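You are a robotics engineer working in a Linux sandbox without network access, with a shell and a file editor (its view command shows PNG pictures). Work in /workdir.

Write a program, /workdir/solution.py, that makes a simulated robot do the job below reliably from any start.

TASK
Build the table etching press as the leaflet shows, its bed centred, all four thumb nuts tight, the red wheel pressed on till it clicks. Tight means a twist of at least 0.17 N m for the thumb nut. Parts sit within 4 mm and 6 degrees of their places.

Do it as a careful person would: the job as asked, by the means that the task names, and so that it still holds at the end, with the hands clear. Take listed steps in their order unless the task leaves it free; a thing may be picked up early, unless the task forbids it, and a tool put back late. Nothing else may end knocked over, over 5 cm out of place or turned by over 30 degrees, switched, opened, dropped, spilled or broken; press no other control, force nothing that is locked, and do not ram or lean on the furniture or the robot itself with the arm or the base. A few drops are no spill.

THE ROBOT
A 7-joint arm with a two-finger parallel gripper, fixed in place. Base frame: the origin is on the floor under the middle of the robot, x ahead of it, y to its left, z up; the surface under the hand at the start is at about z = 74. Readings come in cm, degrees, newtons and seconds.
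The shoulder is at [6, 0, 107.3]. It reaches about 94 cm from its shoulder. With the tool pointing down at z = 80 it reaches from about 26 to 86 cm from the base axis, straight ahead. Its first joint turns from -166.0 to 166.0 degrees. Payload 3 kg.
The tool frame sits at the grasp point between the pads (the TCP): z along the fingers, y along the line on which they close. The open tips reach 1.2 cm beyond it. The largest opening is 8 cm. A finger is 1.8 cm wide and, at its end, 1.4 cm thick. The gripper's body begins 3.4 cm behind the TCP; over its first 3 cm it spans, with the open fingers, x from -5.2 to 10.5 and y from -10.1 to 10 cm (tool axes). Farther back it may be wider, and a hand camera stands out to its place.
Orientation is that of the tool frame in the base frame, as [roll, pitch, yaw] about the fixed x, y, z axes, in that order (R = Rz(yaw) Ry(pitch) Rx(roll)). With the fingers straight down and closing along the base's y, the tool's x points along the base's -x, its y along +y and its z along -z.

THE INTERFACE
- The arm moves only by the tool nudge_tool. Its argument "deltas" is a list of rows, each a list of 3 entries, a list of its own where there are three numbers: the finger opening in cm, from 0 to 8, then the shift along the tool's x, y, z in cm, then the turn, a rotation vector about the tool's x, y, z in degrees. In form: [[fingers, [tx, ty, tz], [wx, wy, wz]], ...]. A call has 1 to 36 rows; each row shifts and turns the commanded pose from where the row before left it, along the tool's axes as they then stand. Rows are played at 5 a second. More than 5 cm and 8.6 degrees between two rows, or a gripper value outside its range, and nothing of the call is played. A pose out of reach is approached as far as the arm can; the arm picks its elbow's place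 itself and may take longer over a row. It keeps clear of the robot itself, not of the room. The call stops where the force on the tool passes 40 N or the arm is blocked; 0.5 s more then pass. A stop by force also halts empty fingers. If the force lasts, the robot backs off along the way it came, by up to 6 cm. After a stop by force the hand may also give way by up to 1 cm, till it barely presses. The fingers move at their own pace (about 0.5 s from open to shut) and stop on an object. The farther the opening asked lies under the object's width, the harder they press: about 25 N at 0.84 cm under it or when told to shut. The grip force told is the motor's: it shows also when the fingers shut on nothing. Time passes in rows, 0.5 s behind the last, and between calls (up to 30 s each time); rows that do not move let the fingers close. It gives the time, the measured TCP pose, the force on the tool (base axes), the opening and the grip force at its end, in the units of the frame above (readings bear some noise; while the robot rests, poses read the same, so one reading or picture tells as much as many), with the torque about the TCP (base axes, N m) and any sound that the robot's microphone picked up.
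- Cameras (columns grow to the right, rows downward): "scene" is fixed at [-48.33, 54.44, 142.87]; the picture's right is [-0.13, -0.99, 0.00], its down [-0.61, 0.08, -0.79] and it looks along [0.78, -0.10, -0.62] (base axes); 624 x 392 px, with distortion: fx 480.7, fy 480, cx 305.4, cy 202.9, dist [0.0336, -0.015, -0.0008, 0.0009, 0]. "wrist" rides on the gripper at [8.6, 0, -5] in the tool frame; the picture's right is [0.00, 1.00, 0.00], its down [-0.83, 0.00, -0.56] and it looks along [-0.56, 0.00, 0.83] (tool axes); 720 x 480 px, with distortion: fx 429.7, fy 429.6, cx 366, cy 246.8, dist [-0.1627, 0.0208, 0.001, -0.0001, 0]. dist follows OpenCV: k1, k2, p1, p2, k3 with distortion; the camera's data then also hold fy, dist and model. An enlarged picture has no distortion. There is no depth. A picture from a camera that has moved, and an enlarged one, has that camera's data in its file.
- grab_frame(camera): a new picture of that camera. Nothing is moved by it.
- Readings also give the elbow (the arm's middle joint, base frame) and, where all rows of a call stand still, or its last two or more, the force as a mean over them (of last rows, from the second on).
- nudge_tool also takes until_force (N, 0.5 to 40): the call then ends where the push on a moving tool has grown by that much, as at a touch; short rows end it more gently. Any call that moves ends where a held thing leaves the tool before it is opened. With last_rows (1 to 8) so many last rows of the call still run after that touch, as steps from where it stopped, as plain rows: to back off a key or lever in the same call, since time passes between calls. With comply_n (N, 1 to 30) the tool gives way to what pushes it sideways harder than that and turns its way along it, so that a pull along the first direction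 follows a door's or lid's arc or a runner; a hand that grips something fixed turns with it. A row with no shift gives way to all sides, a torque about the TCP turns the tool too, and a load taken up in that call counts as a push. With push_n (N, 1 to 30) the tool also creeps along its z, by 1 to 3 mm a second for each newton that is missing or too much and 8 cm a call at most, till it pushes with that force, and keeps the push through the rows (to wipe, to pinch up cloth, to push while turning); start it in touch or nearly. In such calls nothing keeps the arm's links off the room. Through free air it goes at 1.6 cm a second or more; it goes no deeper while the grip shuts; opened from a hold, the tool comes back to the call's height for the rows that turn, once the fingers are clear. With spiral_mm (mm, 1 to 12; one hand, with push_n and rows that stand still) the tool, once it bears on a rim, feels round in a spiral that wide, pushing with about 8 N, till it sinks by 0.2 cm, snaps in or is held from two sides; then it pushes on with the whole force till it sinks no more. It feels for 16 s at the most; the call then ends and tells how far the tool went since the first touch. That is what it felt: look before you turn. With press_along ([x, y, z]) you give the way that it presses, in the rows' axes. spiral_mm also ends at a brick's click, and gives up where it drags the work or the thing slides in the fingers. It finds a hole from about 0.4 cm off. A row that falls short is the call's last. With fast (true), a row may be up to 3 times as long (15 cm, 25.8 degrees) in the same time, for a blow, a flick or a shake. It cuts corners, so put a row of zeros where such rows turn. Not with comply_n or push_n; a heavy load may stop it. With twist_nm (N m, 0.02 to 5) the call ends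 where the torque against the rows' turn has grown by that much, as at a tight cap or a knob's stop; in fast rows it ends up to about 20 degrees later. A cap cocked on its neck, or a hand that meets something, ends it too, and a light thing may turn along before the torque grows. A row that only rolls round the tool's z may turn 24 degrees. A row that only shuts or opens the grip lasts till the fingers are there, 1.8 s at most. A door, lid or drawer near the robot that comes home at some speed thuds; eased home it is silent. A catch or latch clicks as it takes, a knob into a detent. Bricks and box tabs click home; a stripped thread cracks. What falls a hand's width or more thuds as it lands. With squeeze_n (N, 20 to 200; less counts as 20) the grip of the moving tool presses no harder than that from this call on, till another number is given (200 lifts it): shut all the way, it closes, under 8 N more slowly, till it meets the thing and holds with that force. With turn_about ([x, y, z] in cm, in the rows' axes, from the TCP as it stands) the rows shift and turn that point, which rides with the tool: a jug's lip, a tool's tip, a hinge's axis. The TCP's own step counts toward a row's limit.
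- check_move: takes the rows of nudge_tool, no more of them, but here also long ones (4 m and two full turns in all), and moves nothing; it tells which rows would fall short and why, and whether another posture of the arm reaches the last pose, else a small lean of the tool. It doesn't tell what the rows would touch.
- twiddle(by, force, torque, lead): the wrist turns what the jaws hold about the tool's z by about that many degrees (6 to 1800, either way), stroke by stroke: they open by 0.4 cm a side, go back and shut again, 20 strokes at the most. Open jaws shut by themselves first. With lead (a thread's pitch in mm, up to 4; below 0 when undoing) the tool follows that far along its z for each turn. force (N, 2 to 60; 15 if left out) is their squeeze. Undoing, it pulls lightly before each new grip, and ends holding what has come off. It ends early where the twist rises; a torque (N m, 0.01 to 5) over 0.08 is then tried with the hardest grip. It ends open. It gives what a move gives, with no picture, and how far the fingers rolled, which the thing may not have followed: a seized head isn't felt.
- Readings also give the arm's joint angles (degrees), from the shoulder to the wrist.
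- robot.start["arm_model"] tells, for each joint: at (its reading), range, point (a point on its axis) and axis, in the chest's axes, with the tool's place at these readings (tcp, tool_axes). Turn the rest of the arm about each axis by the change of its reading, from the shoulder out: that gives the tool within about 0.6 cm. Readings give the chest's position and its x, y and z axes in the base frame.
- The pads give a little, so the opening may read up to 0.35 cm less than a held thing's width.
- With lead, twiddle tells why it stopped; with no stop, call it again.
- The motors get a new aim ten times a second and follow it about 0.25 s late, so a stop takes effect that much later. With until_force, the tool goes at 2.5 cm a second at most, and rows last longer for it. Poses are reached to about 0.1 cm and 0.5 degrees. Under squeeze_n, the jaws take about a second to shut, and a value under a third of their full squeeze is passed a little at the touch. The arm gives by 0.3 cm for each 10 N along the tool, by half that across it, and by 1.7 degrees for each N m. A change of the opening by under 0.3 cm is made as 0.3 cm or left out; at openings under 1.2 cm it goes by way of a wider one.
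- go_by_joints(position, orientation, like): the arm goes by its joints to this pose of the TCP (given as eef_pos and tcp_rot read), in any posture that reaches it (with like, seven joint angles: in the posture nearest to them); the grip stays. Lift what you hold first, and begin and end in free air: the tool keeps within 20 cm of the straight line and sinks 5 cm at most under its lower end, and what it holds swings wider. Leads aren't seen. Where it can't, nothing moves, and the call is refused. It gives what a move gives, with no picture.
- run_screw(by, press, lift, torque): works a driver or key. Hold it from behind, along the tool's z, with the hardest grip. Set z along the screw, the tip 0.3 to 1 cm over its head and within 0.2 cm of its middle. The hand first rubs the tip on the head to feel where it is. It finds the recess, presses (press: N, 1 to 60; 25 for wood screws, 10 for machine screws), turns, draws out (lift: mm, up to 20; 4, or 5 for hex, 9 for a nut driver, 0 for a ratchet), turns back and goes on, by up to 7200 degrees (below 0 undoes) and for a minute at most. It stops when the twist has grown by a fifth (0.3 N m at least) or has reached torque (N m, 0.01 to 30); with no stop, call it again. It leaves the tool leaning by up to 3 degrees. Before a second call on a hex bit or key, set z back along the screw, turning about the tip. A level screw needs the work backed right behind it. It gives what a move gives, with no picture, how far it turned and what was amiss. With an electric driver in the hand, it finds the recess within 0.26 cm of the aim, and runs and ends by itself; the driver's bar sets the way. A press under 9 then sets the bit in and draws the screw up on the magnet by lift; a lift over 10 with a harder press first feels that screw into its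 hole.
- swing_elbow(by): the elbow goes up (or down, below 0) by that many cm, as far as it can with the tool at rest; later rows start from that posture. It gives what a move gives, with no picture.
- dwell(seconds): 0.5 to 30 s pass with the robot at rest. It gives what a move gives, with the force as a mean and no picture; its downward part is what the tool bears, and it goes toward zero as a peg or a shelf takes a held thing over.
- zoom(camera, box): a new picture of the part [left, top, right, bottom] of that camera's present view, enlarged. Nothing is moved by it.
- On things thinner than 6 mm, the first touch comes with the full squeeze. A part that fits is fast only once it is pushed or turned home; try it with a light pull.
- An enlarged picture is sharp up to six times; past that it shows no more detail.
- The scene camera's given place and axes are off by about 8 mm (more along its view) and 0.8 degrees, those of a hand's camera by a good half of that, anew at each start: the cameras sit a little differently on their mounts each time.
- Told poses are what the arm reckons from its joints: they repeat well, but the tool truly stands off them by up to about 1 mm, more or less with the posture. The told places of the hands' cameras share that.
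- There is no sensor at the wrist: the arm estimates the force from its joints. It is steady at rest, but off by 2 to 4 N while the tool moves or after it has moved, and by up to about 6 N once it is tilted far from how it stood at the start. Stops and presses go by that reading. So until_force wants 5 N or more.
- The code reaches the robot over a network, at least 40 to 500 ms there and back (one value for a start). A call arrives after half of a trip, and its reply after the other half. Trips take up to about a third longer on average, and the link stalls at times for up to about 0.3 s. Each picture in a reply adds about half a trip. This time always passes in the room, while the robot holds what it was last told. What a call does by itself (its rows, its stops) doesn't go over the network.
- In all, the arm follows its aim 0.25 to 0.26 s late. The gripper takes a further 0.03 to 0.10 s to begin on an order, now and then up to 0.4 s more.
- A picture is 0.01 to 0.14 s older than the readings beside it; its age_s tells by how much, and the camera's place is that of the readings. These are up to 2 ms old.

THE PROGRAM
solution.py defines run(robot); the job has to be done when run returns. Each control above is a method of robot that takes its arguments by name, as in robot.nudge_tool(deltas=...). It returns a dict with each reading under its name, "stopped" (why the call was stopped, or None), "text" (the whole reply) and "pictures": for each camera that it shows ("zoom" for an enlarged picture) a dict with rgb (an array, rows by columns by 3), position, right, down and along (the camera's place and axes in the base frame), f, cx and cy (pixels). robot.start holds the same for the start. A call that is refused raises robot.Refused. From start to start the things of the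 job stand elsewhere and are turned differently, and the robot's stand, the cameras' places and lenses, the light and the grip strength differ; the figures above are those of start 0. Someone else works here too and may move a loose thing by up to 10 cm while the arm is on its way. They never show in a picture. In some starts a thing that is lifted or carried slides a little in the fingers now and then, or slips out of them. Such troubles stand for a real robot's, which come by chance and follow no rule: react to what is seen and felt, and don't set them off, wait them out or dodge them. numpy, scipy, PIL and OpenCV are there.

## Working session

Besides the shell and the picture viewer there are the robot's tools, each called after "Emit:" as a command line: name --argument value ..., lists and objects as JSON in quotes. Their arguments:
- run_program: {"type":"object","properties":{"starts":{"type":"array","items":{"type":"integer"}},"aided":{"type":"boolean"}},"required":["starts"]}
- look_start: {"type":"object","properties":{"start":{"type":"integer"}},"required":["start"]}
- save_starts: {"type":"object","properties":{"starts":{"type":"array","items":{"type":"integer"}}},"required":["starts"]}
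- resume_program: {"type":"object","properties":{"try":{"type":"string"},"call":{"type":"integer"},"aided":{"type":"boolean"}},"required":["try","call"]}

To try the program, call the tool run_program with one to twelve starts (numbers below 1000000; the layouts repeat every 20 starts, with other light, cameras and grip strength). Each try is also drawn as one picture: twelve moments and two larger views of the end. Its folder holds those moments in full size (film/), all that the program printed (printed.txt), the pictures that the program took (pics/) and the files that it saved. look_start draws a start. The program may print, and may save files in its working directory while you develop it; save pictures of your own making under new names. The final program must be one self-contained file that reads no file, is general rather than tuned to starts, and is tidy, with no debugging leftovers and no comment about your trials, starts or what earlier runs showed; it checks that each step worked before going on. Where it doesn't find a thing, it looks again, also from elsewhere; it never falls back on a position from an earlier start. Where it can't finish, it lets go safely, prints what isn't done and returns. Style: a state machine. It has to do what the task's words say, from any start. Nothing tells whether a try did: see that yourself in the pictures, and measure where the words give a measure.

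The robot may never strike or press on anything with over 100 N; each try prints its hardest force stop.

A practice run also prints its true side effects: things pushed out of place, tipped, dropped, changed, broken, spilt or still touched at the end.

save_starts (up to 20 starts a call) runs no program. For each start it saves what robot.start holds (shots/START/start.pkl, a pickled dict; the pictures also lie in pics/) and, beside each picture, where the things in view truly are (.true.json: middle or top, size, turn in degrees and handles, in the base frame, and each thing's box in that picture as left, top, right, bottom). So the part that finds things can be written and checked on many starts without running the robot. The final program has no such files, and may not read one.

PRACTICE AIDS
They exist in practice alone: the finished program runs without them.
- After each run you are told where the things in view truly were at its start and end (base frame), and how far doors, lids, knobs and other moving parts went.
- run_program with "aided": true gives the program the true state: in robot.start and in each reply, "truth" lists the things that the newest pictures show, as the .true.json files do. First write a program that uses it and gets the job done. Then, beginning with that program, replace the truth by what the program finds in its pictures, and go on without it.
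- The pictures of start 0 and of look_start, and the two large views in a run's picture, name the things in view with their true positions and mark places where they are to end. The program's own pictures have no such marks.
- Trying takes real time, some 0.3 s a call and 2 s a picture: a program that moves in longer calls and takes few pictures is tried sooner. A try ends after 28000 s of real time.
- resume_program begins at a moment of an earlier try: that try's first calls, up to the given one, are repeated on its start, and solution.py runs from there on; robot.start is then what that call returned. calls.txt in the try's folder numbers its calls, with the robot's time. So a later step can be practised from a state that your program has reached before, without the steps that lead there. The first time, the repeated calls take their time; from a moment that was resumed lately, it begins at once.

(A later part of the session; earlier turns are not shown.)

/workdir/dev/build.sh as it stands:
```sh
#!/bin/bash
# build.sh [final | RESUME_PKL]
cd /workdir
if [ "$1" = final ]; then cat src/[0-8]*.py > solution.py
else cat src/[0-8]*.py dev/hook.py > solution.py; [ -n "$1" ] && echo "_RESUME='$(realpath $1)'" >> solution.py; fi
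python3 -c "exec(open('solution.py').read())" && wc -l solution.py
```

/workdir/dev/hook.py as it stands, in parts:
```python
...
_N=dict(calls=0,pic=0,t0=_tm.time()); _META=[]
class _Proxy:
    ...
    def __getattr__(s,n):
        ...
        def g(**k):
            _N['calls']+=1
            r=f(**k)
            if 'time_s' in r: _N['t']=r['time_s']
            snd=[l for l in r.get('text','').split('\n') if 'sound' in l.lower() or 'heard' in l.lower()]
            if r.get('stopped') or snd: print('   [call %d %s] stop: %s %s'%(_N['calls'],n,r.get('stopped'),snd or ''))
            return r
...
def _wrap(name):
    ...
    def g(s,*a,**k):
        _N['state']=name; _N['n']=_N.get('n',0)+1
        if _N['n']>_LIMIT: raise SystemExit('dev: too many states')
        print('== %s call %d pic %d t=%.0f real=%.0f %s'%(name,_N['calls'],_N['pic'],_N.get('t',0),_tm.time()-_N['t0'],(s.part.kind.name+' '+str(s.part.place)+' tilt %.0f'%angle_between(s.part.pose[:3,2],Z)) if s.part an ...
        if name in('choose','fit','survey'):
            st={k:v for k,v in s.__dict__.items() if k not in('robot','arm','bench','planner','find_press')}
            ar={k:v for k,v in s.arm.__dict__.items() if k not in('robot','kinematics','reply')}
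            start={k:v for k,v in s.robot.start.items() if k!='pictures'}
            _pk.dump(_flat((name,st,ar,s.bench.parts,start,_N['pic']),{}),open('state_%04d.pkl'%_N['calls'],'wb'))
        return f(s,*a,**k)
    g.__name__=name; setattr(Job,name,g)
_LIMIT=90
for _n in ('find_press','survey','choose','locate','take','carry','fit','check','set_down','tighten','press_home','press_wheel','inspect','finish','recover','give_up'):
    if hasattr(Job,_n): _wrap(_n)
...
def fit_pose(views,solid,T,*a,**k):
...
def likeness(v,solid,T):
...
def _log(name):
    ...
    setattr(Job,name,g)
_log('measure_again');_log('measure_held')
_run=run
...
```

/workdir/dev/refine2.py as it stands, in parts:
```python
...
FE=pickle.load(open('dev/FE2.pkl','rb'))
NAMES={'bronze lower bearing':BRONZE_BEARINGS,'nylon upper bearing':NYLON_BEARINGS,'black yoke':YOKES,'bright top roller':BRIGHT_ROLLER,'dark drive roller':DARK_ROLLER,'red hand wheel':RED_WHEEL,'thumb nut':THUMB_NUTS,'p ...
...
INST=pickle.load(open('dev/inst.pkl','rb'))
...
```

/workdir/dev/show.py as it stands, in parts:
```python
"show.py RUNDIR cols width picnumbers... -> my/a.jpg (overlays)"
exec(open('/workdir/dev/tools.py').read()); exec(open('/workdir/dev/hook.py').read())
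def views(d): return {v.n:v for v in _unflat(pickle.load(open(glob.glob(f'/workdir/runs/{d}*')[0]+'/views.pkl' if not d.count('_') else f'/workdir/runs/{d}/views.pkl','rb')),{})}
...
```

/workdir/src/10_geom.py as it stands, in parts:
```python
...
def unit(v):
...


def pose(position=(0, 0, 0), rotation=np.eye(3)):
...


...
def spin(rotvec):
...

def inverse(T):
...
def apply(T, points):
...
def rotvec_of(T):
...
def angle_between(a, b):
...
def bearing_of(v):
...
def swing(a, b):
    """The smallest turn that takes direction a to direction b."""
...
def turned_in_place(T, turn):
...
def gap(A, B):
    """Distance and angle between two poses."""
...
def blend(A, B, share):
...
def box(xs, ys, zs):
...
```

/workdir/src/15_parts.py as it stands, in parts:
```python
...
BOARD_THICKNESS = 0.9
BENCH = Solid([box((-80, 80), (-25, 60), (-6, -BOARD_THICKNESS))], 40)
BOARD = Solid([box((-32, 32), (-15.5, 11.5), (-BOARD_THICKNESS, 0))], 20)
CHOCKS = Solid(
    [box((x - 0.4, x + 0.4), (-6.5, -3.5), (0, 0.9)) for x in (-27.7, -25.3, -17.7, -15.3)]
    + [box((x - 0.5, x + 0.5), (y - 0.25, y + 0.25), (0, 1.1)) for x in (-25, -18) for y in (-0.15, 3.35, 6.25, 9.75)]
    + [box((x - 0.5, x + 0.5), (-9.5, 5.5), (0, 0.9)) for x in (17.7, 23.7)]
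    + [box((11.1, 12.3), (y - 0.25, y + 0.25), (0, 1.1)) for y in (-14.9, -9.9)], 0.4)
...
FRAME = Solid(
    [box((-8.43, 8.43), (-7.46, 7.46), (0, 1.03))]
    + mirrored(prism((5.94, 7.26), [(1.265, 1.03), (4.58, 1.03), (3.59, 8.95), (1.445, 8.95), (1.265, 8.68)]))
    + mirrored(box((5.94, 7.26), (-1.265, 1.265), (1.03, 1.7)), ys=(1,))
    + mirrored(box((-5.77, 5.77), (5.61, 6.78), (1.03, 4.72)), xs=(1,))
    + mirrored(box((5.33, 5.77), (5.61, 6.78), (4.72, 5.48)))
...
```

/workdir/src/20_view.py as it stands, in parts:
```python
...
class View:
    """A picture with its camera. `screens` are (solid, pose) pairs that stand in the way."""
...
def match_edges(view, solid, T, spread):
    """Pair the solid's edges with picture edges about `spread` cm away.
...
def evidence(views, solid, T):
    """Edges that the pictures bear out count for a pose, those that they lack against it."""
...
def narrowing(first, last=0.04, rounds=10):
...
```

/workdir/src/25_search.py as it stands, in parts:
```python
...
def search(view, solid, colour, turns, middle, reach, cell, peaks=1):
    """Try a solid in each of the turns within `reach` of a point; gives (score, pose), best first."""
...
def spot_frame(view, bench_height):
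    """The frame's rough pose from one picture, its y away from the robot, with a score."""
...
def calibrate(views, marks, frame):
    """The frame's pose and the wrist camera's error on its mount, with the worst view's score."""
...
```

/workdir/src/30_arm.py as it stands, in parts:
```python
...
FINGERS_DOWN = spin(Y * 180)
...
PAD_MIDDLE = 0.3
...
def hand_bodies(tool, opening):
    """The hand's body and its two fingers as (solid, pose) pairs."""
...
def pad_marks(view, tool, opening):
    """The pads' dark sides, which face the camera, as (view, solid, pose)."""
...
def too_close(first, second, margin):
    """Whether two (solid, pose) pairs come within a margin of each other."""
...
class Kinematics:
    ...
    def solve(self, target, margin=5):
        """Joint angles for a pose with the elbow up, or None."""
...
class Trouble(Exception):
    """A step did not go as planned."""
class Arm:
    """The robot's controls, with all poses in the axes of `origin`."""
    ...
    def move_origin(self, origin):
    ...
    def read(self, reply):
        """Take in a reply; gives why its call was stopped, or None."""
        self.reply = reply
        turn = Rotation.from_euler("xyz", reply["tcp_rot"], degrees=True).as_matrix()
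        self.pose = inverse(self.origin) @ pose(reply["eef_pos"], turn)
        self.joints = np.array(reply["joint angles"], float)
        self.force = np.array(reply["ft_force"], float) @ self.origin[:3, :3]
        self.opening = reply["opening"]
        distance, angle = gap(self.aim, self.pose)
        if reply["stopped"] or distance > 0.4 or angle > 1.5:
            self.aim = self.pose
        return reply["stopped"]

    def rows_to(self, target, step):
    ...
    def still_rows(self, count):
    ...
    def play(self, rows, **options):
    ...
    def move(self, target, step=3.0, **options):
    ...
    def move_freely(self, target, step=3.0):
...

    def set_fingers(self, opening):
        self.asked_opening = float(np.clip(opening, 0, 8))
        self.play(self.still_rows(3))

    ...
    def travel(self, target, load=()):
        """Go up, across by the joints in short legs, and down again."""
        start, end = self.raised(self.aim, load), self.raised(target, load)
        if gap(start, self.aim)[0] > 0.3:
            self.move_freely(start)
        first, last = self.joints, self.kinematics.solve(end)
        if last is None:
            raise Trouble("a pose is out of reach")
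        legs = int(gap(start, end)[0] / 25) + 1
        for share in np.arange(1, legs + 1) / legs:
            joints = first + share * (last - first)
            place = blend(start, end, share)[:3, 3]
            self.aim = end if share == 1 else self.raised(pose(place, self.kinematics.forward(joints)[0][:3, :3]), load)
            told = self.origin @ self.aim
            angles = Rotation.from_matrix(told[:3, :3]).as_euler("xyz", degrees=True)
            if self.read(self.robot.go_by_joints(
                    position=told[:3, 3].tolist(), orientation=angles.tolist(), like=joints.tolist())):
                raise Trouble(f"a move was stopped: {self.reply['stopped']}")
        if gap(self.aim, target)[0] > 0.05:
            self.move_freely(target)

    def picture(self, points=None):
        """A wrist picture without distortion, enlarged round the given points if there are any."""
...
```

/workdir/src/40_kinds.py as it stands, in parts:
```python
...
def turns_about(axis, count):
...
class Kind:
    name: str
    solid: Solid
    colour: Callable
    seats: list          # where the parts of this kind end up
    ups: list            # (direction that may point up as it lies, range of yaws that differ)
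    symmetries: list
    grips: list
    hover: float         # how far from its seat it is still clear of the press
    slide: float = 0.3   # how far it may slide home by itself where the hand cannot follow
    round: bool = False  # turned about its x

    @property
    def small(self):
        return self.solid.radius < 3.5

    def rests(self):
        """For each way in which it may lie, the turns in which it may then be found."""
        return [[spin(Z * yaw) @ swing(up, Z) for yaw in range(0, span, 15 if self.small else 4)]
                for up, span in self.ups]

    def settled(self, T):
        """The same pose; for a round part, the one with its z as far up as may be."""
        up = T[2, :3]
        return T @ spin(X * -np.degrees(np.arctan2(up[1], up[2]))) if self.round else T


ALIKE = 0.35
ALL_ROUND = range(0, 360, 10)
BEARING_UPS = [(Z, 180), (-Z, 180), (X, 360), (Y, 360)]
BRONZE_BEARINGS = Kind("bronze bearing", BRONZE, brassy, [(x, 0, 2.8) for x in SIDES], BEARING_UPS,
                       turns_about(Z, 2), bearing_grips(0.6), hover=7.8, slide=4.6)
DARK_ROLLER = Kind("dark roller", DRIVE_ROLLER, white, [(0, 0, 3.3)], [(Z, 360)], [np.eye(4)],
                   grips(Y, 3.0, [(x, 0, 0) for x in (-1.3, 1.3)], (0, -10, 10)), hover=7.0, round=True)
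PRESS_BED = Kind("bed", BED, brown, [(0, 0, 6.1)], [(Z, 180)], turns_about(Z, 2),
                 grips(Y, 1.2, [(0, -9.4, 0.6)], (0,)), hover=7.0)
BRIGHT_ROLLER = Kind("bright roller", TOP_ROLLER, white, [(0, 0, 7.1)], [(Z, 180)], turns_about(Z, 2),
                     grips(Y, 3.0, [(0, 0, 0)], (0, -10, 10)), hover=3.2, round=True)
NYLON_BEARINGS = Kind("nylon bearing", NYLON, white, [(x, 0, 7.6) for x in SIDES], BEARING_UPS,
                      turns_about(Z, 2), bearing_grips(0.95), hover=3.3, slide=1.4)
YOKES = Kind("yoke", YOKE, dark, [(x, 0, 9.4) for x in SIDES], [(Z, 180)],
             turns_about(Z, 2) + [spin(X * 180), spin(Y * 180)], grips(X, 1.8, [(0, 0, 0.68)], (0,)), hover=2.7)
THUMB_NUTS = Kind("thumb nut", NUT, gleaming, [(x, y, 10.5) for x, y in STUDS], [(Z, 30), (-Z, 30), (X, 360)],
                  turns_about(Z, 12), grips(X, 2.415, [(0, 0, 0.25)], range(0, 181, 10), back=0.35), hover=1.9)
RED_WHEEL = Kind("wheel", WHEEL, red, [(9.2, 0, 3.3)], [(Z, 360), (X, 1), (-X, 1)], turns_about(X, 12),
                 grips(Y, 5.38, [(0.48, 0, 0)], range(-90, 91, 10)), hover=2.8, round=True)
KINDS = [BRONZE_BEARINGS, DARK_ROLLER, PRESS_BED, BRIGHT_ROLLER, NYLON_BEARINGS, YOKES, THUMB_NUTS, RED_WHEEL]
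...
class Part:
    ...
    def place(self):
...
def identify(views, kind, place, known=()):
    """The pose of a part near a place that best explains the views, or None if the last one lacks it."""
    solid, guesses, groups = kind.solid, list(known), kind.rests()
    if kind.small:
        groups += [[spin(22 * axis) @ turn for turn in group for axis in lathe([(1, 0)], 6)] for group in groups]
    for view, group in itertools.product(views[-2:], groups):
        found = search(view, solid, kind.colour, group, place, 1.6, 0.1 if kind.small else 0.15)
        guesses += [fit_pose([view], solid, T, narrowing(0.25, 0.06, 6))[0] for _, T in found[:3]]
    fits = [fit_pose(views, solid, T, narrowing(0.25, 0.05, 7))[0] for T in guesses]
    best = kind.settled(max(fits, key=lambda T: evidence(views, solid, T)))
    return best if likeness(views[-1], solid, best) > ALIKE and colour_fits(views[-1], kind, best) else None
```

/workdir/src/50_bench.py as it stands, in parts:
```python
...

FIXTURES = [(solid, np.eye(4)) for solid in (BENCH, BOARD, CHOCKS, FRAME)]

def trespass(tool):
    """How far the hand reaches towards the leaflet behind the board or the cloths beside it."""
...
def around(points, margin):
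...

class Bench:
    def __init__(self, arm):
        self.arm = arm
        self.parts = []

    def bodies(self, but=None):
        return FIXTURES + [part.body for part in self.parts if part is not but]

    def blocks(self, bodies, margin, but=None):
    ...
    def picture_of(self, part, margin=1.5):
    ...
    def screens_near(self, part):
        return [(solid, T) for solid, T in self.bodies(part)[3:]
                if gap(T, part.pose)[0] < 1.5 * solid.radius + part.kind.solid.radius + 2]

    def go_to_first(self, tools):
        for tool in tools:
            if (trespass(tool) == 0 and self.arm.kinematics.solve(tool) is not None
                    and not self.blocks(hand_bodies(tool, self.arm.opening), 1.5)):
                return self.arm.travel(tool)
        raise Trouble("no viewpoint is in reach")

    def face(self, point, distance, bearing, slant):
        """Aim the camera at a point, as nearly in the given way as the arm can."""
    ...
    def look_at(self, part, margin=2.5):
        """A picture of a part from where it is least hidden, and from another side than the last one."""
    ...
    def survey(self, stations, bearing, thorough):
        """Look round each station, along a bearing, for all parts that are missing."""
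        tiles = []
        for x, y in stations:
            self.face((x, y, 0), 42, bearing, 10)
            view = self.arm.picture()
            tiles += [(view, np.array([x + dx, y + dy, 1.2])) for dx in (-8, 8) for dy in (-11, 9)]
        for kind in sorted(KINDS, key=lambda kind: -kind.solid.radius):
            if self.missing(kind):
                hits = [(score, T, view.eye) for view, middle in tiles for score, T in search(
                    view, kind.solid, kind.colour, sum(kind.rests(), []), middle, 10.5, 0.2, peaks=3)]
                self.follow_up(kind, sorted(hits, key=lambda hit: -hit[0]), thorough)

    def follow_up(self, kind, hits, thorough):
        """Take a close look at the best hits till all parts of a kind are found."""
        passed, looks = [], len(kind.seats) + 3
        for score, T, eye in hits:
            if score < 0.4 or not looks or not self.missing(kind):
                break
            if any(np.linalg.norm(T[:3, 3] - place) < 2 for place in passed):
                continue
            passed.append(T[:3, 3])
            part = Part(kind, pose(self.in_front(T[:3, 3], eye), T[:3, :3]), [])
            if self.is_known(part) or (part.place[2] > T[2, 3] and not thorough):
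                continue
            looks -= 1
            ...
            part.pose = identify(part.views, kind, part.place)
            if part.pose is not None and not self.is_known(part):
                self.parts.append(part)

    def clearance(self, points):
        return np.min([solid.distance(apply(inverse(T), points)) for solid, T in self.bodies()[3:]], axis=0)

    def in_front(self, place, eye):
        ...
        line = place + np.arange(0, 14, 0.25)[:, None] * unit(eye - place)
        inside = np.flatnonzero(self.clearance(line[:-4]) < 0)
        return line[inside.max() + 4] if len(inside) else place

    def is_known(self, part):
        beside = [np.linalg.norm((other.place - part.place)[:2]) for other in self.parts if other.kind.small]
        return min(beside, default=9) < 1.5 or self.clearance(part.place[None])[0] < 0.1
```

```bash
cd /workdir && python3 - <<'EOF'
import re
s=open('src/40_kinds.py').read()
s=s.replace("    hover: float         # how far from its seat it is still clear of the press\n","")
s=s.replace("""    round: bool = False  # turned about its x
""","""    proud: float = 0.0   # how far from its seat it stops till it is screwed or pressed home
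    play: tuple = (0.3, 0.3, 0.25)
    round: bool = False  # turned about its x
    sideways: bool = False
""")
s=s.replace('''    def rests(self):''','''    @property
    def entry(self):
        """The way out of its seat."""
        return X if self.sideways else Z

    @property
    def hover(self):
        """How far from its seat it is clear of the press."""
        return 11.5 - (self.seats[0] + self.solid.corners.min(axis=0)) @ self.entry

    def rests(self):''')
s=s.replace('''if self.round else T

''','''if self.round else T

    def nearest(self, T, other):
        """Of the poses that look the same as T, the one nearest to another."""
        return min((self.settled(T @ symmetry) for symmetry in self.symmetries), key=lambda S: gap(S, other)[1])

''',1)
s=s.replace(", hover=7.8","").replace(", hover=7.0, round",", round").replace(", hover=7.0)",", play=(0.33, 0.2, 0.25))").replace("hover=3.2,","play=(0.13, 0.35, 0.25),").replace(", hover=3.3","").replace(", hover=2.7","").replace("hover=1.9","proud=0.7").replace("hover=2.8, round=True","proud=1.3, round=True, sideways=True")
s=s.replace('''    for view, group in itertools.product(views[-2:], groups):
        found = search(view, solid, kind.colour, group, place, 1.6, 0.1 if kind.small else 0.15)
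        guesses += [fit_pose([view], solid''','''    for group in groups:
        found = search(views[-1], solid, kind.colour, group, place, 1.6, 0.1 if kind.small else 0.15)
        guesses += [fit_pose(views[-1:], solid''')
open('src/40_kinds.py','w').write(s)

s=open('src/30_arm.py').read()
s=s.replace('''        self.force = np.array(reply["ft_force"], float) @ self.origin[:3, :3]
''','''        self.force = np.array(reply["ft_force"], float) @ self.origin[:3, :3]
        self.twist = np.array(reply["ft_torque"], float) @ turn[:, 2]
''')
s=s.replace('''    def set_fingers(self''','''    def steer(self, *targets, step=1.0, **options):
        """Go through poses as reckoned from the measured one, which makes up for the arm's lag."""
        self.aim = self.pose
        return self.play(sum((self.rows_to(target, step) for target in targets), []), **options)

    def roll_rows(self, angle, step=23.9):
        count = int(abs(angle) / step) + 1
        self.aim = self.aim @ spin(Z * angle)
        return [[self.asked_opening, [0, 0, 0], [0, 0, angle / count]]] * count

    def set_fingers(self''')
s=s.replace('''        start, end = self.raised(self.aim, load), self.raised(target, load)
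''','''        if gap(self.aim, target) [0] < 3 and gap(self.aim, target)[1] < 20:
            return self.move_freely(target, 1.5)
        start, end = self.raised(self.aim, load), self.raised(target, load)
'''.replace(") [0]",")[0]"))
open('src/30_arm.py','w').write(s)

s=open('src/50_bench.py').read()
s=s.replace("(BENCH, BOARD, CHOCKS, FRAME)]","(BENCH, BOARD, CHOCKS)]")
s=s.replace('''        self.parts = []

    def bodies(self, but=None):
        return FIXTURES + [part''','''        self.frame = np.eye(4)
        self.parts = []
        self.dismissed = []  # (kind, place) where a close look showed no such part

    def bodies(self, but=None):
        return FIXTURES + self.things(but)

    def things(self, but=None):
        return [(FRAME, self.frame)] + [part''')
s=s.replace("self.bodies(part)[3:]","self.things(part)")
s=s.replace('''    def go_to_first(''','''    def track_frame(self, view):
        """Measure the frame, which stands loose on the board, anew in a view; gives how far it is off."""
        screens = view.screens
        view.screens = hand_bodies(self.arm.pose, self.arm.opening)[1:] + [part.body for part in self.parts]
        found, score = fit_pose([view], FRAME, self.frame, narrowing(0.2), ((0.2, 0.2, 0.03), (0.001, 0.001, 0.5)))
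        if score < 0.35:
            turns = [spin(Z * yaw) @ self.frame for yaw in range(-40, 41, 3)]
            rough = search(view, FRAME, green, turns, self.frame[:3, 3], 12, 0.3)[0][1]
            other, other_score = fit_pose([view], FRAME, rough, narrowing(0.4), ((1, 1, 0.01), (0.001, 0.001, 5)))
            found = other if other_score > score + 0.12 else self.frame
        view.screens = screens
        found = pose(found[:3, 3]) @ spin(Z * bearing_of(found[:3, 0]))
        for part in self.parts:
            if part.seat:
                part.pose = found @ inverse(self.frame) @ part.pose
        distance, self.frame = gap(found, self.frame)[0], found
        return distance

    def go_to_first(''')
s=s.replace('''                hits = [(score, T, view.eye) for view, middle in tiles for score, T in search(
                    view, kind.solid, kind.colour, sum(kind.rests(), []), middle, 10.5, 0.2, peaks=3)]
''','''                turns = sum(kind.rests(), [])
                hits = [(score - self.doubt(kind, T[:3, 3]), T, view.eye) for view, middle in tiles
                        for score, T in search(view, kind.solid, kind.colour, turns, middle, 10.5, 0.2, peaks=3)]
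''')
s=s.replace('''    def follow_up(''','''    def doubt(self, kind, place):
        """What speaks against a hit: it lies on the leaflet or off the bench, or was looked at in vain."""
        in_vain = sum(other is kind and np.linalg.norm(place - spot) < 2 for other, spot in self.dismissed)
        return 0.12 * in_vain + (not -25 < place[1] < 16)

    def follow_up(''')
s=s.replace('''            if part.pose is not None and not self.is_known(part):
                self.parts.append(part)

    def clearance(self, points):
        return np.min([solid.distance(apply(inverse(T), points)) for solid, T in self.bodies()[3:]], axis=0)
''','''            if part.pose is not None and not self.is_known(part) and self.is_borne(part):
                self.parts.append(part)
            else:
                self.dismissed.append((kind, T[:3, 3]))
''')
s=s.replace("self.clearance(line[:-4])","clearance(line[:-4], self.things())").replace("self.clearance(part.place[None])[0] < 0.1\n","""clearance([part.place], self.things())[0] < 0.1

    def is_borne(self, part):
        return abs(clearance(apply(part.pose, part.kind.solid.skin), self.bodies()).min()) < 0.7
""")
s=s.replace('''class Bench:''','''def clearance(points, bodies):
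    return np.min([solid.distance(apply(inverse(T), points)) for solid, T in bodies], axis=0)


class Bench:''')
open('src/50_bench.py','w').write(s)
EOF
cat > src/60_plans.py <<'EOF'
# ---------------------------------------------------------------------------
# Planning: how to take a part, how to bring it to its seat, and where to put it down
# ---------------------------------------------------------------------------

RUN_UP = 7.0
RELEASE = 0.5
SPOTS = np.vstack([box(range(-28, 29, 2), range(-12, 5, 2), (0,)),
                   box((-40, -37, 37, 40), range(-15, -2, 3), (-BOARD_THICKNESS,))])


def lean_of(tool):
    return angle_between(tool[:3, 2], -Z)


def awkwardness(tool):
    roll = abs(90 - angle_between(tool[:3, 1], Z))
    return lean_of(tool) / 40 + roll / 40 + trespass(tool)


def ways_down(kind, held, width):
    """(cost, tool pose) for standing a held part on a level top at the origin; cheapest the right way up."""
    ups = [(symmetry[:3, :3] @ up, angle_between(up, Z) / 90) for up, _ in kind.ups for symmetry in kind.symmetries]
    ways = []
    for pitch in range(-57, 58, 3):
        tool = spin(Y * pitch) @ FINGERS_DOWN @ pose(-held[:3, 3])
        tool = pose(-Z * apply(tool @ held, kind.solid.corners)[:, 2].min()) @ tool
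        hand, *fingers = (apply(T, solid.corners)[:, 2].min() for solid, T in hand_bodies(tool, width + RELEASE))
        tilt, wrongness = min((angle_between((tool @ held)[2, :3], up), wrongness) for up, wrongness in ups)
        if hand > 0.4 and min(fingers) > 0.12 and tilt < 24:
            ways.append((wrongness + tilt / 40 + abs(pitch) / 200, tool))
    return sorted(ways, key=lambda way: way[0])


@dataclass
class Pick:
    tool: np.ndarray
    width: float
    opening: float
    held: np.ndarray     # the part's pose in the tool's axes
    cost: float


@dataclass
class Fit:
    seated: np.ndarray   # the part's pose at the end
    tool: np.ndarray     # the tool's pose that goes with it
    entry: np.ndarray
    short: float         # how far from there the part has to be let go

    def tool_at(self, distance):
        return pose(distance * self.entry) @ self.tool


class Planner:
    def __init__(self, bench):
        self.bench = bench
        self.failed = []     # tool poses at which a grip came to nothing

    def reaches(self, *tools):
        return all(self.bench.arm.kinematics.solve(tool) is not None for tool in tools)

    def outward(self, place):
        return unit((place - self.bench.arm.kinematics.points[0]) * (1, 1, 0))

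    def fit(self, part, seat, held, width, facing=None):
        """How a part that is held in a given way gets to its seat, the camera's side `facing`; or None."""
        kind, frame = part.kind, self.bench.frame
        entry = frame[:3, :3] @ kind.entry
        facing = -self.outward(frame[:3, 3]) if facing is None else facing
        choices = [frame @ pose(seat) @ symmetry for symmetry in kind.symmetries]
        for seated in sorted(choices, key=lambda seated: -(seated @ inverse(held))[:3, 0] @ facing):
            plan = Fit(seated, seated @ inverse(held), entry, 0)
            if (angle_between(plan.tool[:3, 2], -entry - Z) > 25 or abs(plan.tool[2, 1]) > 0.3
                    or trespass(plan.tool) > 0.5):
                continue
            for plan.short in np.arange(0, kind.slide + 0.01, 0.15):
                if not self.bench.blocks(hand_bodies(plan.tool_at(plan.short), width + RELEASE), 0.12, part):
                    if self.reaches(plan.tool_at(plan.short), plan.tool_at(kind.hover)):
                        return plan
                    break
        return None

    def picks(self, part):
        """All ways to take a part, not yet checked for room."""
        choices, outward = [], self.outward(part.place)
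        for symmetry, grip in itertools.product(part.kind.symmetries, part.kind.grips):
            held = inverse(symmetry @ grip.tool)
            tool = part.pose @ inverse(held)
            closing = tool[:3, 1]
            if tool[2, 2] > -0.45 or tool[2, 0] < -0.6 or abs(closing[2]) > 0.6:
                continue
            levelled = turned_in_place(tool, swing(closing, closing * (1, 1, 0)))
            slope = gap(tool, levelled)[1]
            for share, lift in itertools.product((0, 0.5, 1) if slope > 5 else (1,), (0, 0.25)):
                eased = pose(lift * Z) @ blend(tool, levelled, share)
                cost = (grip.cost + awkwardness(eased) + share * slope / 12 + 2 * lift + lean_of(inverse(held)) / 40
                        + 0.8 * (part.kind.small and held[0, 3] < -0.5) + 0.3 * eased[:3, 0] @ outward
                        + sum(np.less(gap(eased, failed), (1, 15)).all() for failed in self.failed))
                choices += [Pick(eased, grip.width, grip.width + spare, held, cost + extra)
                            for spare, extra in ((1.6, 0), (0.7, 0.5))]
        return choices

    def has_room(self, part, tool, opening):
        way = [tool @ pose(-back * Z) for back in (0, 1, 2.5, 4.5, RUN_UP)] + [pose(up * Z) @ tool for up in (1.5, 4)]
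        for step in way:
            hand, *fingers = hand_bodies(step, opening)
            if self.bench.blocks([hand], 0.3, part) or self.bench.blocks(fingers, 0.08, part):
                return False
        return self.reaches(tool, way[4], self.bench.arm.raised(way[4]))

    def pick_to_fit(self, part, seat):
        """A way to take a part in which it can go straight to its seat, or None."""
        fits = {}
        for pick in sorted(self.picks(part), key=lambda pick: pick.cost):
            key = pick.held.tobytes()
            if key not in fits:
                fits[key] = self.fit(part, seat, pick.held, pick.width)
            if fits[key] and self.has_room(part, pick.tool, pick.opening):
                return pick
        return None

    def pick_to_turn(self, part):
        """A way to take a part in which it can be put down again as nearly upright as may be, or None."""
        picks, outcomes = self.picks(part), {}
        for pick in picks:
            key = pick.held.tobytes()
            if key not in outcomes:
                outcomes[key] = min([cost for cost, _ in ways_down(part.kind, pick.held, pick.width)], default=np.inf)
            pick.cost += 10 * outcomes[key]
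        return next((pick for pick in sorted(picks, key=lambda pick: pick.cost)
                     if pick.cost < np.inf and self.has_room(part, pick.tool, pick.opening)), None)

    def resting(self, part, held, width):
        """The tool's pose for putting a held part down at a free spot nearby, or None."""
        solid, raised = part.kind.solid, SPOTS + 0.5 * Z
        obstacles = FIXTURES[2:] + self.bench.things(part)
        crowding = (np.maximum(solid.radius + 2.5 - clearance(raised, obstacles), 0)
                    + 0.3 * np.maximum(11 - clearance(raised, [(FRAME, self.bench.frame)]), 0))
        spots = SPOTS[np.argsort(crowding + np.linalg.norm(SPOTS - part.place, axis=1) / 25)[:40]]
        for (_, way), spot in itertools.product(ways_down(part.kind, held, width)[:3], spots):
            for turn in (0, 30, -30, 60, -60, 90, -90):
                tool = pose(spot) @ spin(Z * (bearing_of(self.outward(spot)) + turn)) @ way
                if (not trespass(tool) and not any(too_close((solid, tool @ held), other, 0.4) for other in obstacles)
                        and self.has_room(part, tool, width + RELEASE)):
                    return tool
        return None

    def push(self, part, distance):
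        """The tool's pose with the shut fingers on top of a part, and how far of a distance they can go down."""
        top = part.place * (1, 1, 0) + Z * (apply(part.pose, part.kind.solid.corners)[:, 2].max() + 1.2)
        best = None, 0
        for turn in turns_about(Z, 4):
            tool = pose(top, (turn @ self.bench.frame @ FINGERS_DOWN)[:3, :3])
            for depth in np.arange(0, distance + 0.5, 0.2) if self.reaches(tool) else ():
                if self.bench.blocks(hand_bodies(pose(-depth * Z) @ tool, 0), 0.1, part):
                    break
                best = max(best, (tool, depth), key=lambda way: way[1])
        return best


EOF
cat > src/70_job.py <<'EOF'
# ---------------------------------------------------------------------------
# The job, as a state machine: each state is a method that gives the next one
# ---------------------------------------------------------------------------

BENCH_HEIGHT = 74.0
SWEEPS = [([(x, -3) for x in (-32, 0, 32)], 90),
          ([(x, -9) for x in (-46, -16, 16, 46)], 60),
          ([(x, 4) for x in (-30, 0, 30)], 125)]
SIDESTEPS = [0 * X, 0 * X, 0.1 * X, -0.1 * X, 0.1 * Y, -0.1 * Y]
STATES_PER_STEP = 70
TOUCH = 14
THREAD_PITCH = 0.1
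TIGHT = 0.3


class Job:
    def __init__(self, robot):
        self.robot = robot
        self.arm = Arm(robot)
        self.bench = Bench(self.arm)
        self.planner = Planner(self.bench)
        self.steps = [(kind, seat) for kind in KINDS for seat in kind.seats]
        self.calibrated = False
        self.part = self.pick = self.held = self.plan = self.lost_at = None
        self.states = self.sweeps = self.misfits = 0

    @property
    def seat(self):
        return self.steps[0][1]

    # Finding things

    def find_press(self):
        """Find the frame, take its axes for all that follows, and calibrate the wrist camera on it."""
        arm, bench = self.arm, self.bench
        arm.move_origin(inverse(arm.origin))
        scene = View(self.robot.grab_frame(camera="scene")["pictures"]["scene"])
        arm.move_origin(spot_frame(scene, BENCH_HEIGHT)[1])
        bench.face((0, 0, 4), 34, 90, 15)
        turns = [spin(Z * yaw) for yaw in range(-15, 16, 2)]
        arm.move_origin(search(arm.picture(), FRAME, green, turns, np.zeros(3), 8, 0.3)[0][1])
        views, marks = [], []
        for bearing, slant, distance in ((90, 8, 24), (160, 34, 23), (90, 48, 28), (20, 34, 23)):
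            bench.face((0, 0, 6), distance, bearing, slant)
            views.append(arm.picture(around((0, 0, 6), 9.5)))
        for opening in (8, 1.5):
            arm.set_fingers(opening)
            view = arm.picture(apply(arm.pose, box((-1.5, 1.5), (-opening / 2 - 2, opening / 2 + 2), (-1.5, 2))))
            marks += pad_marks(view, arm.pose, arm.opening)
        frame, mount_error, score = calibrate(views, marks, np.eye(4))
        if score < 0.3:
            raise Trouble("the frame was not made out")
        arm.move_origin(frame)
        arm.mount_error, self.calibrated = mount_error, True
        return self.survey

    def survey(self):
        """Look for missing parts: first where one was lost, then over the whole bench from changing sides."""
        if self.lost_at is not None:
            stations, bearing, self.lost_at = [self.lost_at], 90, None
        elif self.sweeps < 2 * len(SWEEPS):
            stations, bearing = SWEEPS[self.sweeps % len(SWEEPS)]
            self.sweeps += 1
        else:
            return self.give_up
        self.bench.survey(stations, bearing, thorough=bool(self.bench.parts))
        return self.choose

    def choose(self):
        if not self.steps:
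            return self.finish
        loose = [part for part in self.bench.parts if part.kind is self.steps[0][0] and not part.seat]
        if not loose:
            return self.survey
        self.part = min(loose, key=lambda part: angle_between(part.pose[:3, 2], Z))
        return self.approach

    def locate(self):
        """Take a fresh look at a part that may have shifted."""
        part = self.part
        part.views = [self.bench.look_at(part)]
        found = identify(part.views, part.kind, part.place, [part.pose])
        if found is None:
            return self.lose_part()
        part.pose = found
        return self.approach

    def lose_part(self):
        print(f"The {self.part.kind.name} is not where it was; looking for it.")
        self.lost_at = self.part.place[:2] if self.held is None else (self.arm.pose @ self.held)[:2, 3]
        self.bench.parts.remove(self.part)
        self.part = self.held = None
        return self.survey

    # Taking a part

    def approach(self):
        """Plan a grip, go in front of it and make sure of how the part lies."""
        part, planner = self.part, self.planner
        self.pick = pick = planner.pick_to_fit(part, self.seat) or planner.pick_to_turn(part)
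        if pick is None:
            raise Trouble(f"there is no room to take the {part.kind.name}")
        self.arm.set_fingers(pick.opening)
        self.arm.travel(pick.tool @ pose(-RUN_UP * Z))
        part.views = part.views[-2:] + [self.bench.picture_of(part)]
        found = identify(part.views, part.kind, part.place, [part.pose])
        if found is None:
            return self.locate
        return self.grip if self.follow(found) and planner.has_room(part, pick.tool, pick.opening) else self.approach

    def follow(self, found):
        """Take a new pose for the part and shift the grip with it; gives whether the change was slight."""
        part, pick = self.part, self.pick
        before, part.pose = part.pose, part.kind.nearest(found, part.pose)
        pick.tool = pose(((part.pose - before) @ inverse(pick.held))[:3, 3]) @ pick.tool
        return np.less(gap(before, part.pose), (1.0, 8 if part.kind.small else 2.5)).all()

    def grip(self):
        arm, part, pick = self.arm, self.part, self.pick
        self.planner.failed.append(pick.tool)
        arm.move(pick.tool, 1.0, until_force=10)
        if gap(arm.pose, pick.tool)[0] > 0.3:
            self.back_off()
            raise Trouble("the fingers met something")
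        part.views = part.views[-2:] + [self.bench.picture_of(part)]
        found = fit_pose(part.views, part.kind.solid, part.pose, narrowing(0.2))[0]
        if likeness(part.views[-1], part.kind.solid, found) < 0.7 * ALIKE or not self.follow(found):
            self.back_off()
            return self.locate
        if gap(arm.aim, pick.tool)[0] > 0.12:
            arm.move_freely(pick.tool, 0.3)
        held = inverse(arm.pose) @ part.pose
        self.held = pose(PAD_MIDDLE * Z) @ swing(held[:3, :3] @ pick.held[1, :3], Y) @ pose(-PAD_MIDDLE * Z) @ held
        self.held[1, 3] = pick.held[1, 3]
        arm.set_fingers(0)
        if not self.holds():
            self.let_go(pick.opening)
            raise Trouble(f"the fingers missed the {part.kind.name}")
        self.planner.failed.pop()
        if part.kind.proud and self.is_home(part.pose, part.kind.proud + 0.2):
            return self.fastening()
        arm.move_freely(pose(4 * Z) @ arm.aim, 1.0)
        return self.carry

    def holds(self):
        return self.held is not None and abs(self.arm.opening - self.pick.width + 0.12) < 0.37

    def measure_held(self):
        """See how the part sits in the fingers."""
        arm, part, solid = self.arm, self.part, self.part.kind.solid
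        if not self.holds():
            raise Trouble(f"the {part.kind.name} has slipped")
        part.pose = arm.pose @ self.held
        views = [self.bench.picture_of(part)]

        def fitted(slide, turn):
            guess = arm.pose @ pose(slide) @ spin(Y * turn) @ self.held
            return fit_pose(views, solid, guess, narrowing(0.2, 0.03), ((0.5, 0.2, 0.5), (5, 20, 5)), arm.pose[:3, :3])[0]

        found = fitted(0 * X, 0)
        if likeness(views[0], solid, found) < 0.5:
            slides = itertools.product((0 * X, 0.5 * X, -0.5 * X, 0.5 * Z, -0.5 * Z), (0, 12, -12, 28, -28))
            found = max(itertools.starmap(fitted, slides), key=lambda T: evidence(views, solid, T))
        part.pose = part.kind.settled(found)
        self.held = inverse(arm.pose) @ part.pose

    def load(self):
        return [apply(self.held, self.part.kind.solid.corners)]

    def back_off(self):
        self.arm.move(self.arm.aim @ pose(-4 * Z), 1.0)

    def let_go(self, opening):
        self.arm.set_fingers(opening)
        self.part.pose, self.held = self.arm.pose @ self.held, None
        self.back_off()

    def set_down(self):
        """Put the part down, as upright as the grip allows, to take it anew."""
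        self.measure_held()
        tool = self.planner.resting(self.part, self.held, self.pick.width)
        if tool is None:
            raise Trouble(f"there is no room to put the {self.part.kind.name} down")
        self.arm.travel(pose(1.5 * Z) @ tool, self.load())
        self.arm.move(pose(-0.1 * Z) @ tool, 0.25, until_force=10)
        self.let_go(self.pick.width + RELEASE)
        return self.locate

    # Fitting a part

    def carry(self):
        """Bring the part before its seat, and measure it and the frame there."""
        arm, part = self.arm, self.part
        plan = self.planner.fit(part, self.seat, self.held, self.pick.width)
        if plan is None:
            return self.set_down
        arm.travel(plan.tool_at(part.kind.hover), self.load())
        self.measure_held()
        self.bench.track_frame(arm.picture())
        self.plan = self.planner.fit(part, self.seat, self.held, self.pick.width, facing=arm.pose[:3, 0])
        lined_up = self.plan and np.less(gap(self.plan.tool_at(part.kind.hover), arm.pose), (1.0, 10)).all()
        return self.insert if lined_up else self.carry

    def off_seat(self, T):
        """How far a pose of the part is from its seat, along the frame's axes, and by what angle."""
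        seated = self.bench.frame @ pose(self.seat)
        kind = self.part.kind
        angle = angle_between(T[:3, 2], Z) if kind is THUMB_NUTS else gap(seated, kind.nearest(T, seated))[1]
        return apply(inverse(seated), T[:3, 3]), angle

    def is_home(self, T, short=0.0, most_angle=10):
        """Whether a pose of the part is on its way in, no more than `short` from its seat."""
        offset, angle = self.off_seat(T)
        entry = self.part.kind.entry
        offset -= entry * np.clip(offset @ entry, 0, short)
        return (np.abs(offset) < self.part.kind.play).all() and angle < most_angle

    def insert(self):
        arm, plan, kind = self.arm, self.plan, self.part.kind
        sidestep = SIDESTEPS[self.misfits % len(SIDESTEPS)]
        plan.tool = pose((self.bench.frame @ swing(Z, kind.entry))[:3, :3] @ sidestep) @ plan.tool
        arm.steer(plan.tool_at(kind.hover - 0.2))
        arm.steer(plan.tool_at(kind.hover - 0.3), plan.tool_at(plan.short or kind.proud - 0.35),
                  step=0.3, until_force=TOUCH)
        self.measure_held()
        if not self.is_home(self.part.pose, max(plan.short, kind.proud) + 0.05):
            self.misfits += 1
            arm.move_freely(plan.tool_at(kind.hover), 0.8)
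            raise Trouble(f"the {kind.name} did not go in")
        return self.fastening()

    def fastening(self):
        return {THUMB_NUTS: self.tighten, RED_WHEEL: self.press_wheel}.get(self.part.kind, self.release)

    def tighten(self):
        """Run the nut down stroke by stroke till it resists."""
        arm, part = self.arm, self.part
        low, high = arm.kinematics.limits[6] + (15, -15)
        stud = apply(self.bench.frame, self.seat)
        height, turned = part.place[2] - stud[2], 0
        while turned < 3600:
            arm.asked_opening = self.pick.width + 0.9
            over = stud + Z * (max(height - THREAD_PITCH * turned / 360, 0) + 0.9)
            upright = pose(over) @ spin(Z * (bearing_of(arm.pose[:3, 1]) - 90)) @ FINGERS_DOWN
            rows = arm.still_rows(3) + arm.rows_to(upright, 1) + arm.roll_rows(-30 * ((arm.joints[6] - low) // 30))
            arm.play(rows)
            print("   open twist", round(arm.twist, 3), arm.joints, (arm.pose - arm.aim)[:3, 3])
            arm.set_fingers(0)
            stroke = 30 * ((high - arm.joints[6]) // 30)
            rows = arm.rows_to(arm.aim @ pose(0.15 * Z), 1) + arm.roll_rows(stroke, 23.9 if turned < 1700 else 8)
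            stopped = arm.play(rows, twist_nm=TIGHT)
            turned += stroke
            print("   turned", turned, "twist", round(arm.twist, 3), arm.force, arm.opening, arm.pose[:3, 3] - stud, arm.reply["time_s"], _N["calls"])
            if stopped:
                break
        return self.release

    def press_wheel(self):
        arm = self.arm
        left = self.off_seat(arm.pose @ self.held)[0] @ X
        arm.move(pose(-(left + 1.0) * self.bench.frame[:3, 0]) @ arm.aim, 0.12, until_force=28)
        print(arm.reply["text"], list(arm.reply))
        self.measure_held()
        print(self.off_seat(self.part.pose))
        return self.release

    def release(self):
        self.let_go(self.pick.width + RELEASE)
        return self.check

    def check(self):
        """See whether the part sits in its seat; where it seems not to, look from another side as well."""
        part, solid = self.part, self.part.kind.solid
        left = max(self.off_seat(part.pose)[0] @ part.kind.entry, 0)
        part.pose, part.views = part.kind.nearest(self.bench.frame @ pose(self.seat), part.pose), []
        for _ in range(2):
            part.views.append(self.bench.look_at(part, 4))
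            self.bench.track_frame(part.views[-1])
            guesses = [pose(apply(self.bench.frame, self.seat + out * part.kind.entry), part.pose[:3, :3])
                       for out in np.arange(0, left + 0.8, 0.4)]
            found = max((fit_pose(part.views, solid, T, narrowing(0.2), (0.3, 10))[0] for T in guesses),
                        key=lambda T: evidence(part.views, solid, T))
            seen = max(likeness(view, solid, found) for view in part.views) > ALIKE
            print("   check", *self.off_seat(found), [round(likeness(view, solid, found), 2) for view in part.views])
            if seen and self.is_home(found, most_angle=5.5):
                part.seat = self.steps.pop(0)[1]
                self.part = None
                self.states = self.sweeps = self.misfits = 0
                return self.choose
        if not seen:
            return self.lose_part()
        part.pose = part.kind.settled(found)
        self.misfits += 1
        stuck = self.is_home(found, part.kind.hover, 20) and not part.kind.proud
        return self.press_home if stuck and self.misfits % 2 else self.approach

    def press_home(self):
        """Push a part that hangs in its guides down with the shut fingers."""
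        tool, depth = self.planner.push(self.part, self.off_seat(self.part.pose)[0] @ Z)
        if tool is not None:
            self.arm.set_fingers(0)
            self.arm.travel(pose(Z) @ tool)
            self.arm.move(pose(-depth * Z) @ tool, 0.25, until_force=TOUCH)
            self.back_off()
        return self.check

    # Setbacks and endings

    def recover(self):
        if not self.calibrated:
            return self.find_press
        if self.part is None:
            return self.choose
        if self.holds():
            return self.carry
        if self.held is None:
            return self.locate
        self.arm.set_fingers(self.pick.opening)
        return self.lose_part()

    def give_up(self):
        if self.holds():
            self.set_down()
        return self.finish

    def finish(self):
        self.arm.set_fingers(self.arm.opening + 1)
        self.arm.move(pose(8 * Z) @ self.arm.raised(self.arm.aim))
        return None


def run(robot):
    job = Job(robot)
    state = job.find_press
    while state:
        job.states += 1
        try:
            state = state()
        except (Trouble, robot.Refused) as trouble:
            print(f"Setback: {trouble}")
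            state = {job.give_up: job.finish, job.finish: None}.get(state, job.recover)
        if job.states == STATES_PER_STEP:
            state = job.give_up
    if job.steps:
        print("Not fitted:", ", ".join(kind.name for kind, _ in job.steps))
    else:
        print("The press is built.")
EOF
python3 - <<'EOF'
s=open('/workdir/dev/hook.py').read()
s=s.replace("'locate','take','carry','fit','check'","'locate','approach','grip','carry','insert','release','check'").replace("if name in('choose','fit','survey')","if name in('choose','carry','survey','tighten','press_wheel','locate','check','set_down')")
s=s.replace("_log('measure_again');_log('measure_held')","""_log('follow');_log('measure_held')
_tf=Bench.track_frame
def _track(s,v):
    r=_tf(s,v); sc=v.screens; v.screens=[p.body for p in s.parts]+hand_bodies(s.arm.pose,s.arm.opening)[1:]; print('   frame pic',v.n,s.frame[:3,3],'%.2f'%bearing_of(s.frame[:3,0]),'score %.2f'%match_edges(v,FRAME,s.frame,.04)[3].mean()); v.screens=sc; return r
Bench.track_frame=_track
_st=Arm.steer
def _steer(s,*a,**k):
    r=_st(s,*a,**k); print('   steer err',(s.pose-a[-1])[:3,3],rotvec_of(s.pose@inverse(a[-1])).round(1),'F',s.force.round(1)); return r
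Arm.steer=_steer
_ih=Job.is_home
def _is_home(s,T,*a,**k):
    r=_ih(s,T,*a,**k)
    if _N['state']=='insert': print('   home?',r,s.off_seat(T)[0],'%.1f'%s.off_seat(T)[1],'short %.2f'%a[0])
    return r
Job.is_home=_is_home""")
s=s.replace("_LIMIT=90","_LIMIT=220").replace("r.get('stopped'),snd or ''))","str(r.get('stopped'))[:90],snd or ''))")
open('/workdir/dev/hook.py','w').write(s)
EOF
cat > dev/t7.py <<'EOF'
"planner offline: all parts of the dataset starts"
__name__='x'
exec(open('/workdir/dev/refine2.py').read())
import time
class R: pass
for s,(run,F,E) in FE.items():
    r=R(); r.start=pickle.load(open(f'shots/{s}/start.pkl','rb')); job=Job(r); job.arm.move_origin(F); B=job.bench; P=job.planner
    B.parts=[Part(NAMES[n],NAMES[n].settled(T),[]) for (s2,i),(n,T,c) in INST.items() if s2==s]
    out=[]; t0=time.time()
    for kind,seat in job.steps:
        loose=[p for p in B.parts if p.kind is kind and not p.seat]
        if not loose: out.append('-'); continue
        p=min(loose,key=lambda p:angle_between(p.pose[:3,2],Z)); txt=kind.name[:3]+'%.0f'%angle_between(p.pose[:3,2],Z)
        for k in range(4):
            pk=P.pick_to_fit(p,seat)
            if pk:
                f=P.fit(p,seat,pk.held,pk.width); txt+=':%.0f/%.0f'%(lean_of(pk.tool),lean_of(f.tool))+('s%.1f'%f.short if f.short else ''); break
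            pk=P.pick_to_turn(p)
            if not pk: txt+=' NOPICK'; break
            t=P.resting(p,pk.held,pk.width)
            if t is None: txt+=' NOREST'; break
            T=t@pk.held; up=max((a*sg for a in np.eye(3) for sg in(1,-1)),key=lambda u:T[2,:3]@u); res=angle_between(T[2,:3],up)
            T=turned_in_place(T,swing(T[:3,:3]@up,Z)); T[2,3]-=apply(T,kind.solid.corners)[:,2].min()-apply(t@pk.held,kind.solid.corners)[:,2].min(); p.pose=T
            txt+='[turn w%.1f %.0f>%.0f res%.0f at %.0f,%.0f ->%.0f]'%(pk.width,lean_of(pk.tool),lean_of(t),res,*T[:2,3],angle_between(T[:3,2],Z))
        p.pose=pose(seat); p.seat=seat; out.append(txt)
    print(s,' '.join(out),'%.0fs'%(time.time()-t0))
EOF
dev/build.sh && python3 dev/t7.py
```

```text
1674 solution.py
2 bro0:0/0s4.0 bro0:0/0s4.0 dar0:0/0 bed1:0/0 bri1:1/0 nyl0:0/0s1.1 nyl19:9/10s1.1 yok2:1/0 yok2:1/0 thu2:2/0 thu2:1/0 thu7:6/0 thu10:6/10 whe2:28/30 2s
4 bro1:0/0s4.0 - dar0:0/0 bed1:1/0 bri1:1/0 nyl20:10/10s0.9 nyl180[turn w2.1 60>30 res0 at -20,-12 ->90][turn w2.1 30>57 res3 at -20,-12 ->0]:0/0s0.9 yok1:1/0 yok2:1/0 thu0:0/0 thu1:1/0 thu2:1/0 thu2:2/0 whe2:28/30 4s
0 bro1:0/0s4.0 bro20:0/20s4.3 dar0:0/0 bed9:9/0 bri3:3/0 nyl0:0/0s1.1 nyl20[turn w2.1 10>30 res0 at -37,-3 ->0]:0/0s0.9 yok2:1/0 yok2:2/0 thu1:1/0 thu1:1/0 thu1:1/0 thu2:2/0 whe0:30/30s0.1 6s
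3 bro1:0/0s4.0 bro28:20/20s4.3 dar0 NOPICK bed1:0/0 bri2:2/0 nyl0:0/0s1.1 nyl72[turn w2.1 6>57 res13 at -20,-12 ->0]:0/0s0.9 yok2:0/0 yok2:1/0 thu1:1/0 thu1:1/0 thu2:2/0 thu3:3/0 whe0:30/30s0.1 5s
6 bro0:0/0s4.0 bro0:0/0s4.0 dar0:0/0 bed1:1/0 bri3:3/0 nyl0[turn w3.4 10>9 res1 at -20,-12 ->0]:0/0s1.1 nyl90[turn w3.4 50>30 res10 at -28,-12 ->0]:0/0s0.9 yok0:0/0 yok1 NOPICK thu1:11/10 thu1:1/0 thu3:3/0 thu14:9/10 whe1:29/30s0.1 7s
7 bro0:0/0s4.0 bro1:0/0s4.0 dar0:0/0 bed1:0/0 bri1:1/0 nyl0:0/0s1.1 nyl73[turn w2.1 3>57 res13 at -20,-12 ->0]:0/0s0.9 yok2:0/0 yok3:1/0 thu2:2/0 thu10:10/0 thu15:15/0 thu90[turn w2.4 50>30 res10 at 37,-9 ->0]:0/0 whe1:29/30 4s
9 bro0:0/0s4.0 bro1:1/0s4.0 dar0:0/0 bed1:1/0 bri3:3/0 nyl0:0/0s1.1 nyl20:10/10s0.9 yok2:1/0 yok3:2/0 thu0:0/0 thu2:1/0 thu4:4/0 thu90[turn w2.4 32>51 res9 at 28,-12 ->0]:0/0 whe2:28/30 3s
12 bro0:0/0s4.0 bro1:0/0s4.0 dar0:0/0 bed1:1/0 bri4:4/0 nyl1:0/0s1.1 nyl1:0/0s0.9 yok2:1/0 yok3:2/0 thu1:0/0 thu2:1/0 thu14:6/20 thu90[turn w2.4 20>51 res19 at 28,-12 ->0]:0/0 whe1:29/30s0.1 3s
14 bro0:10/10s3.9 bro1:1/0s4.0 dar0:0/0 bed1:1/0 bri3:3/0 nyl20:0/20s0.8 nyl73:53/20s0.8 yok2:1/0 yok2:1/0 thu0:0/0 thu1:1/0 thu3:2/0 thu3:1/0 whe1:29/30 3s
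18 bro0:0/0s4.0 bro1:1/0s4.0 dar0:0/0 bed10:10/0 bri3:3/0 nyl0:0/0s1.1 nyl91[turn w3.4 51>30 res10 at -37,-15 ->0]:0/0s0.9 yok1:1/0 yok2:2/0 thu1:0/0 thu1:1/0 thu2:1/0 thu2:2/0 whe2:28/30 2s
```

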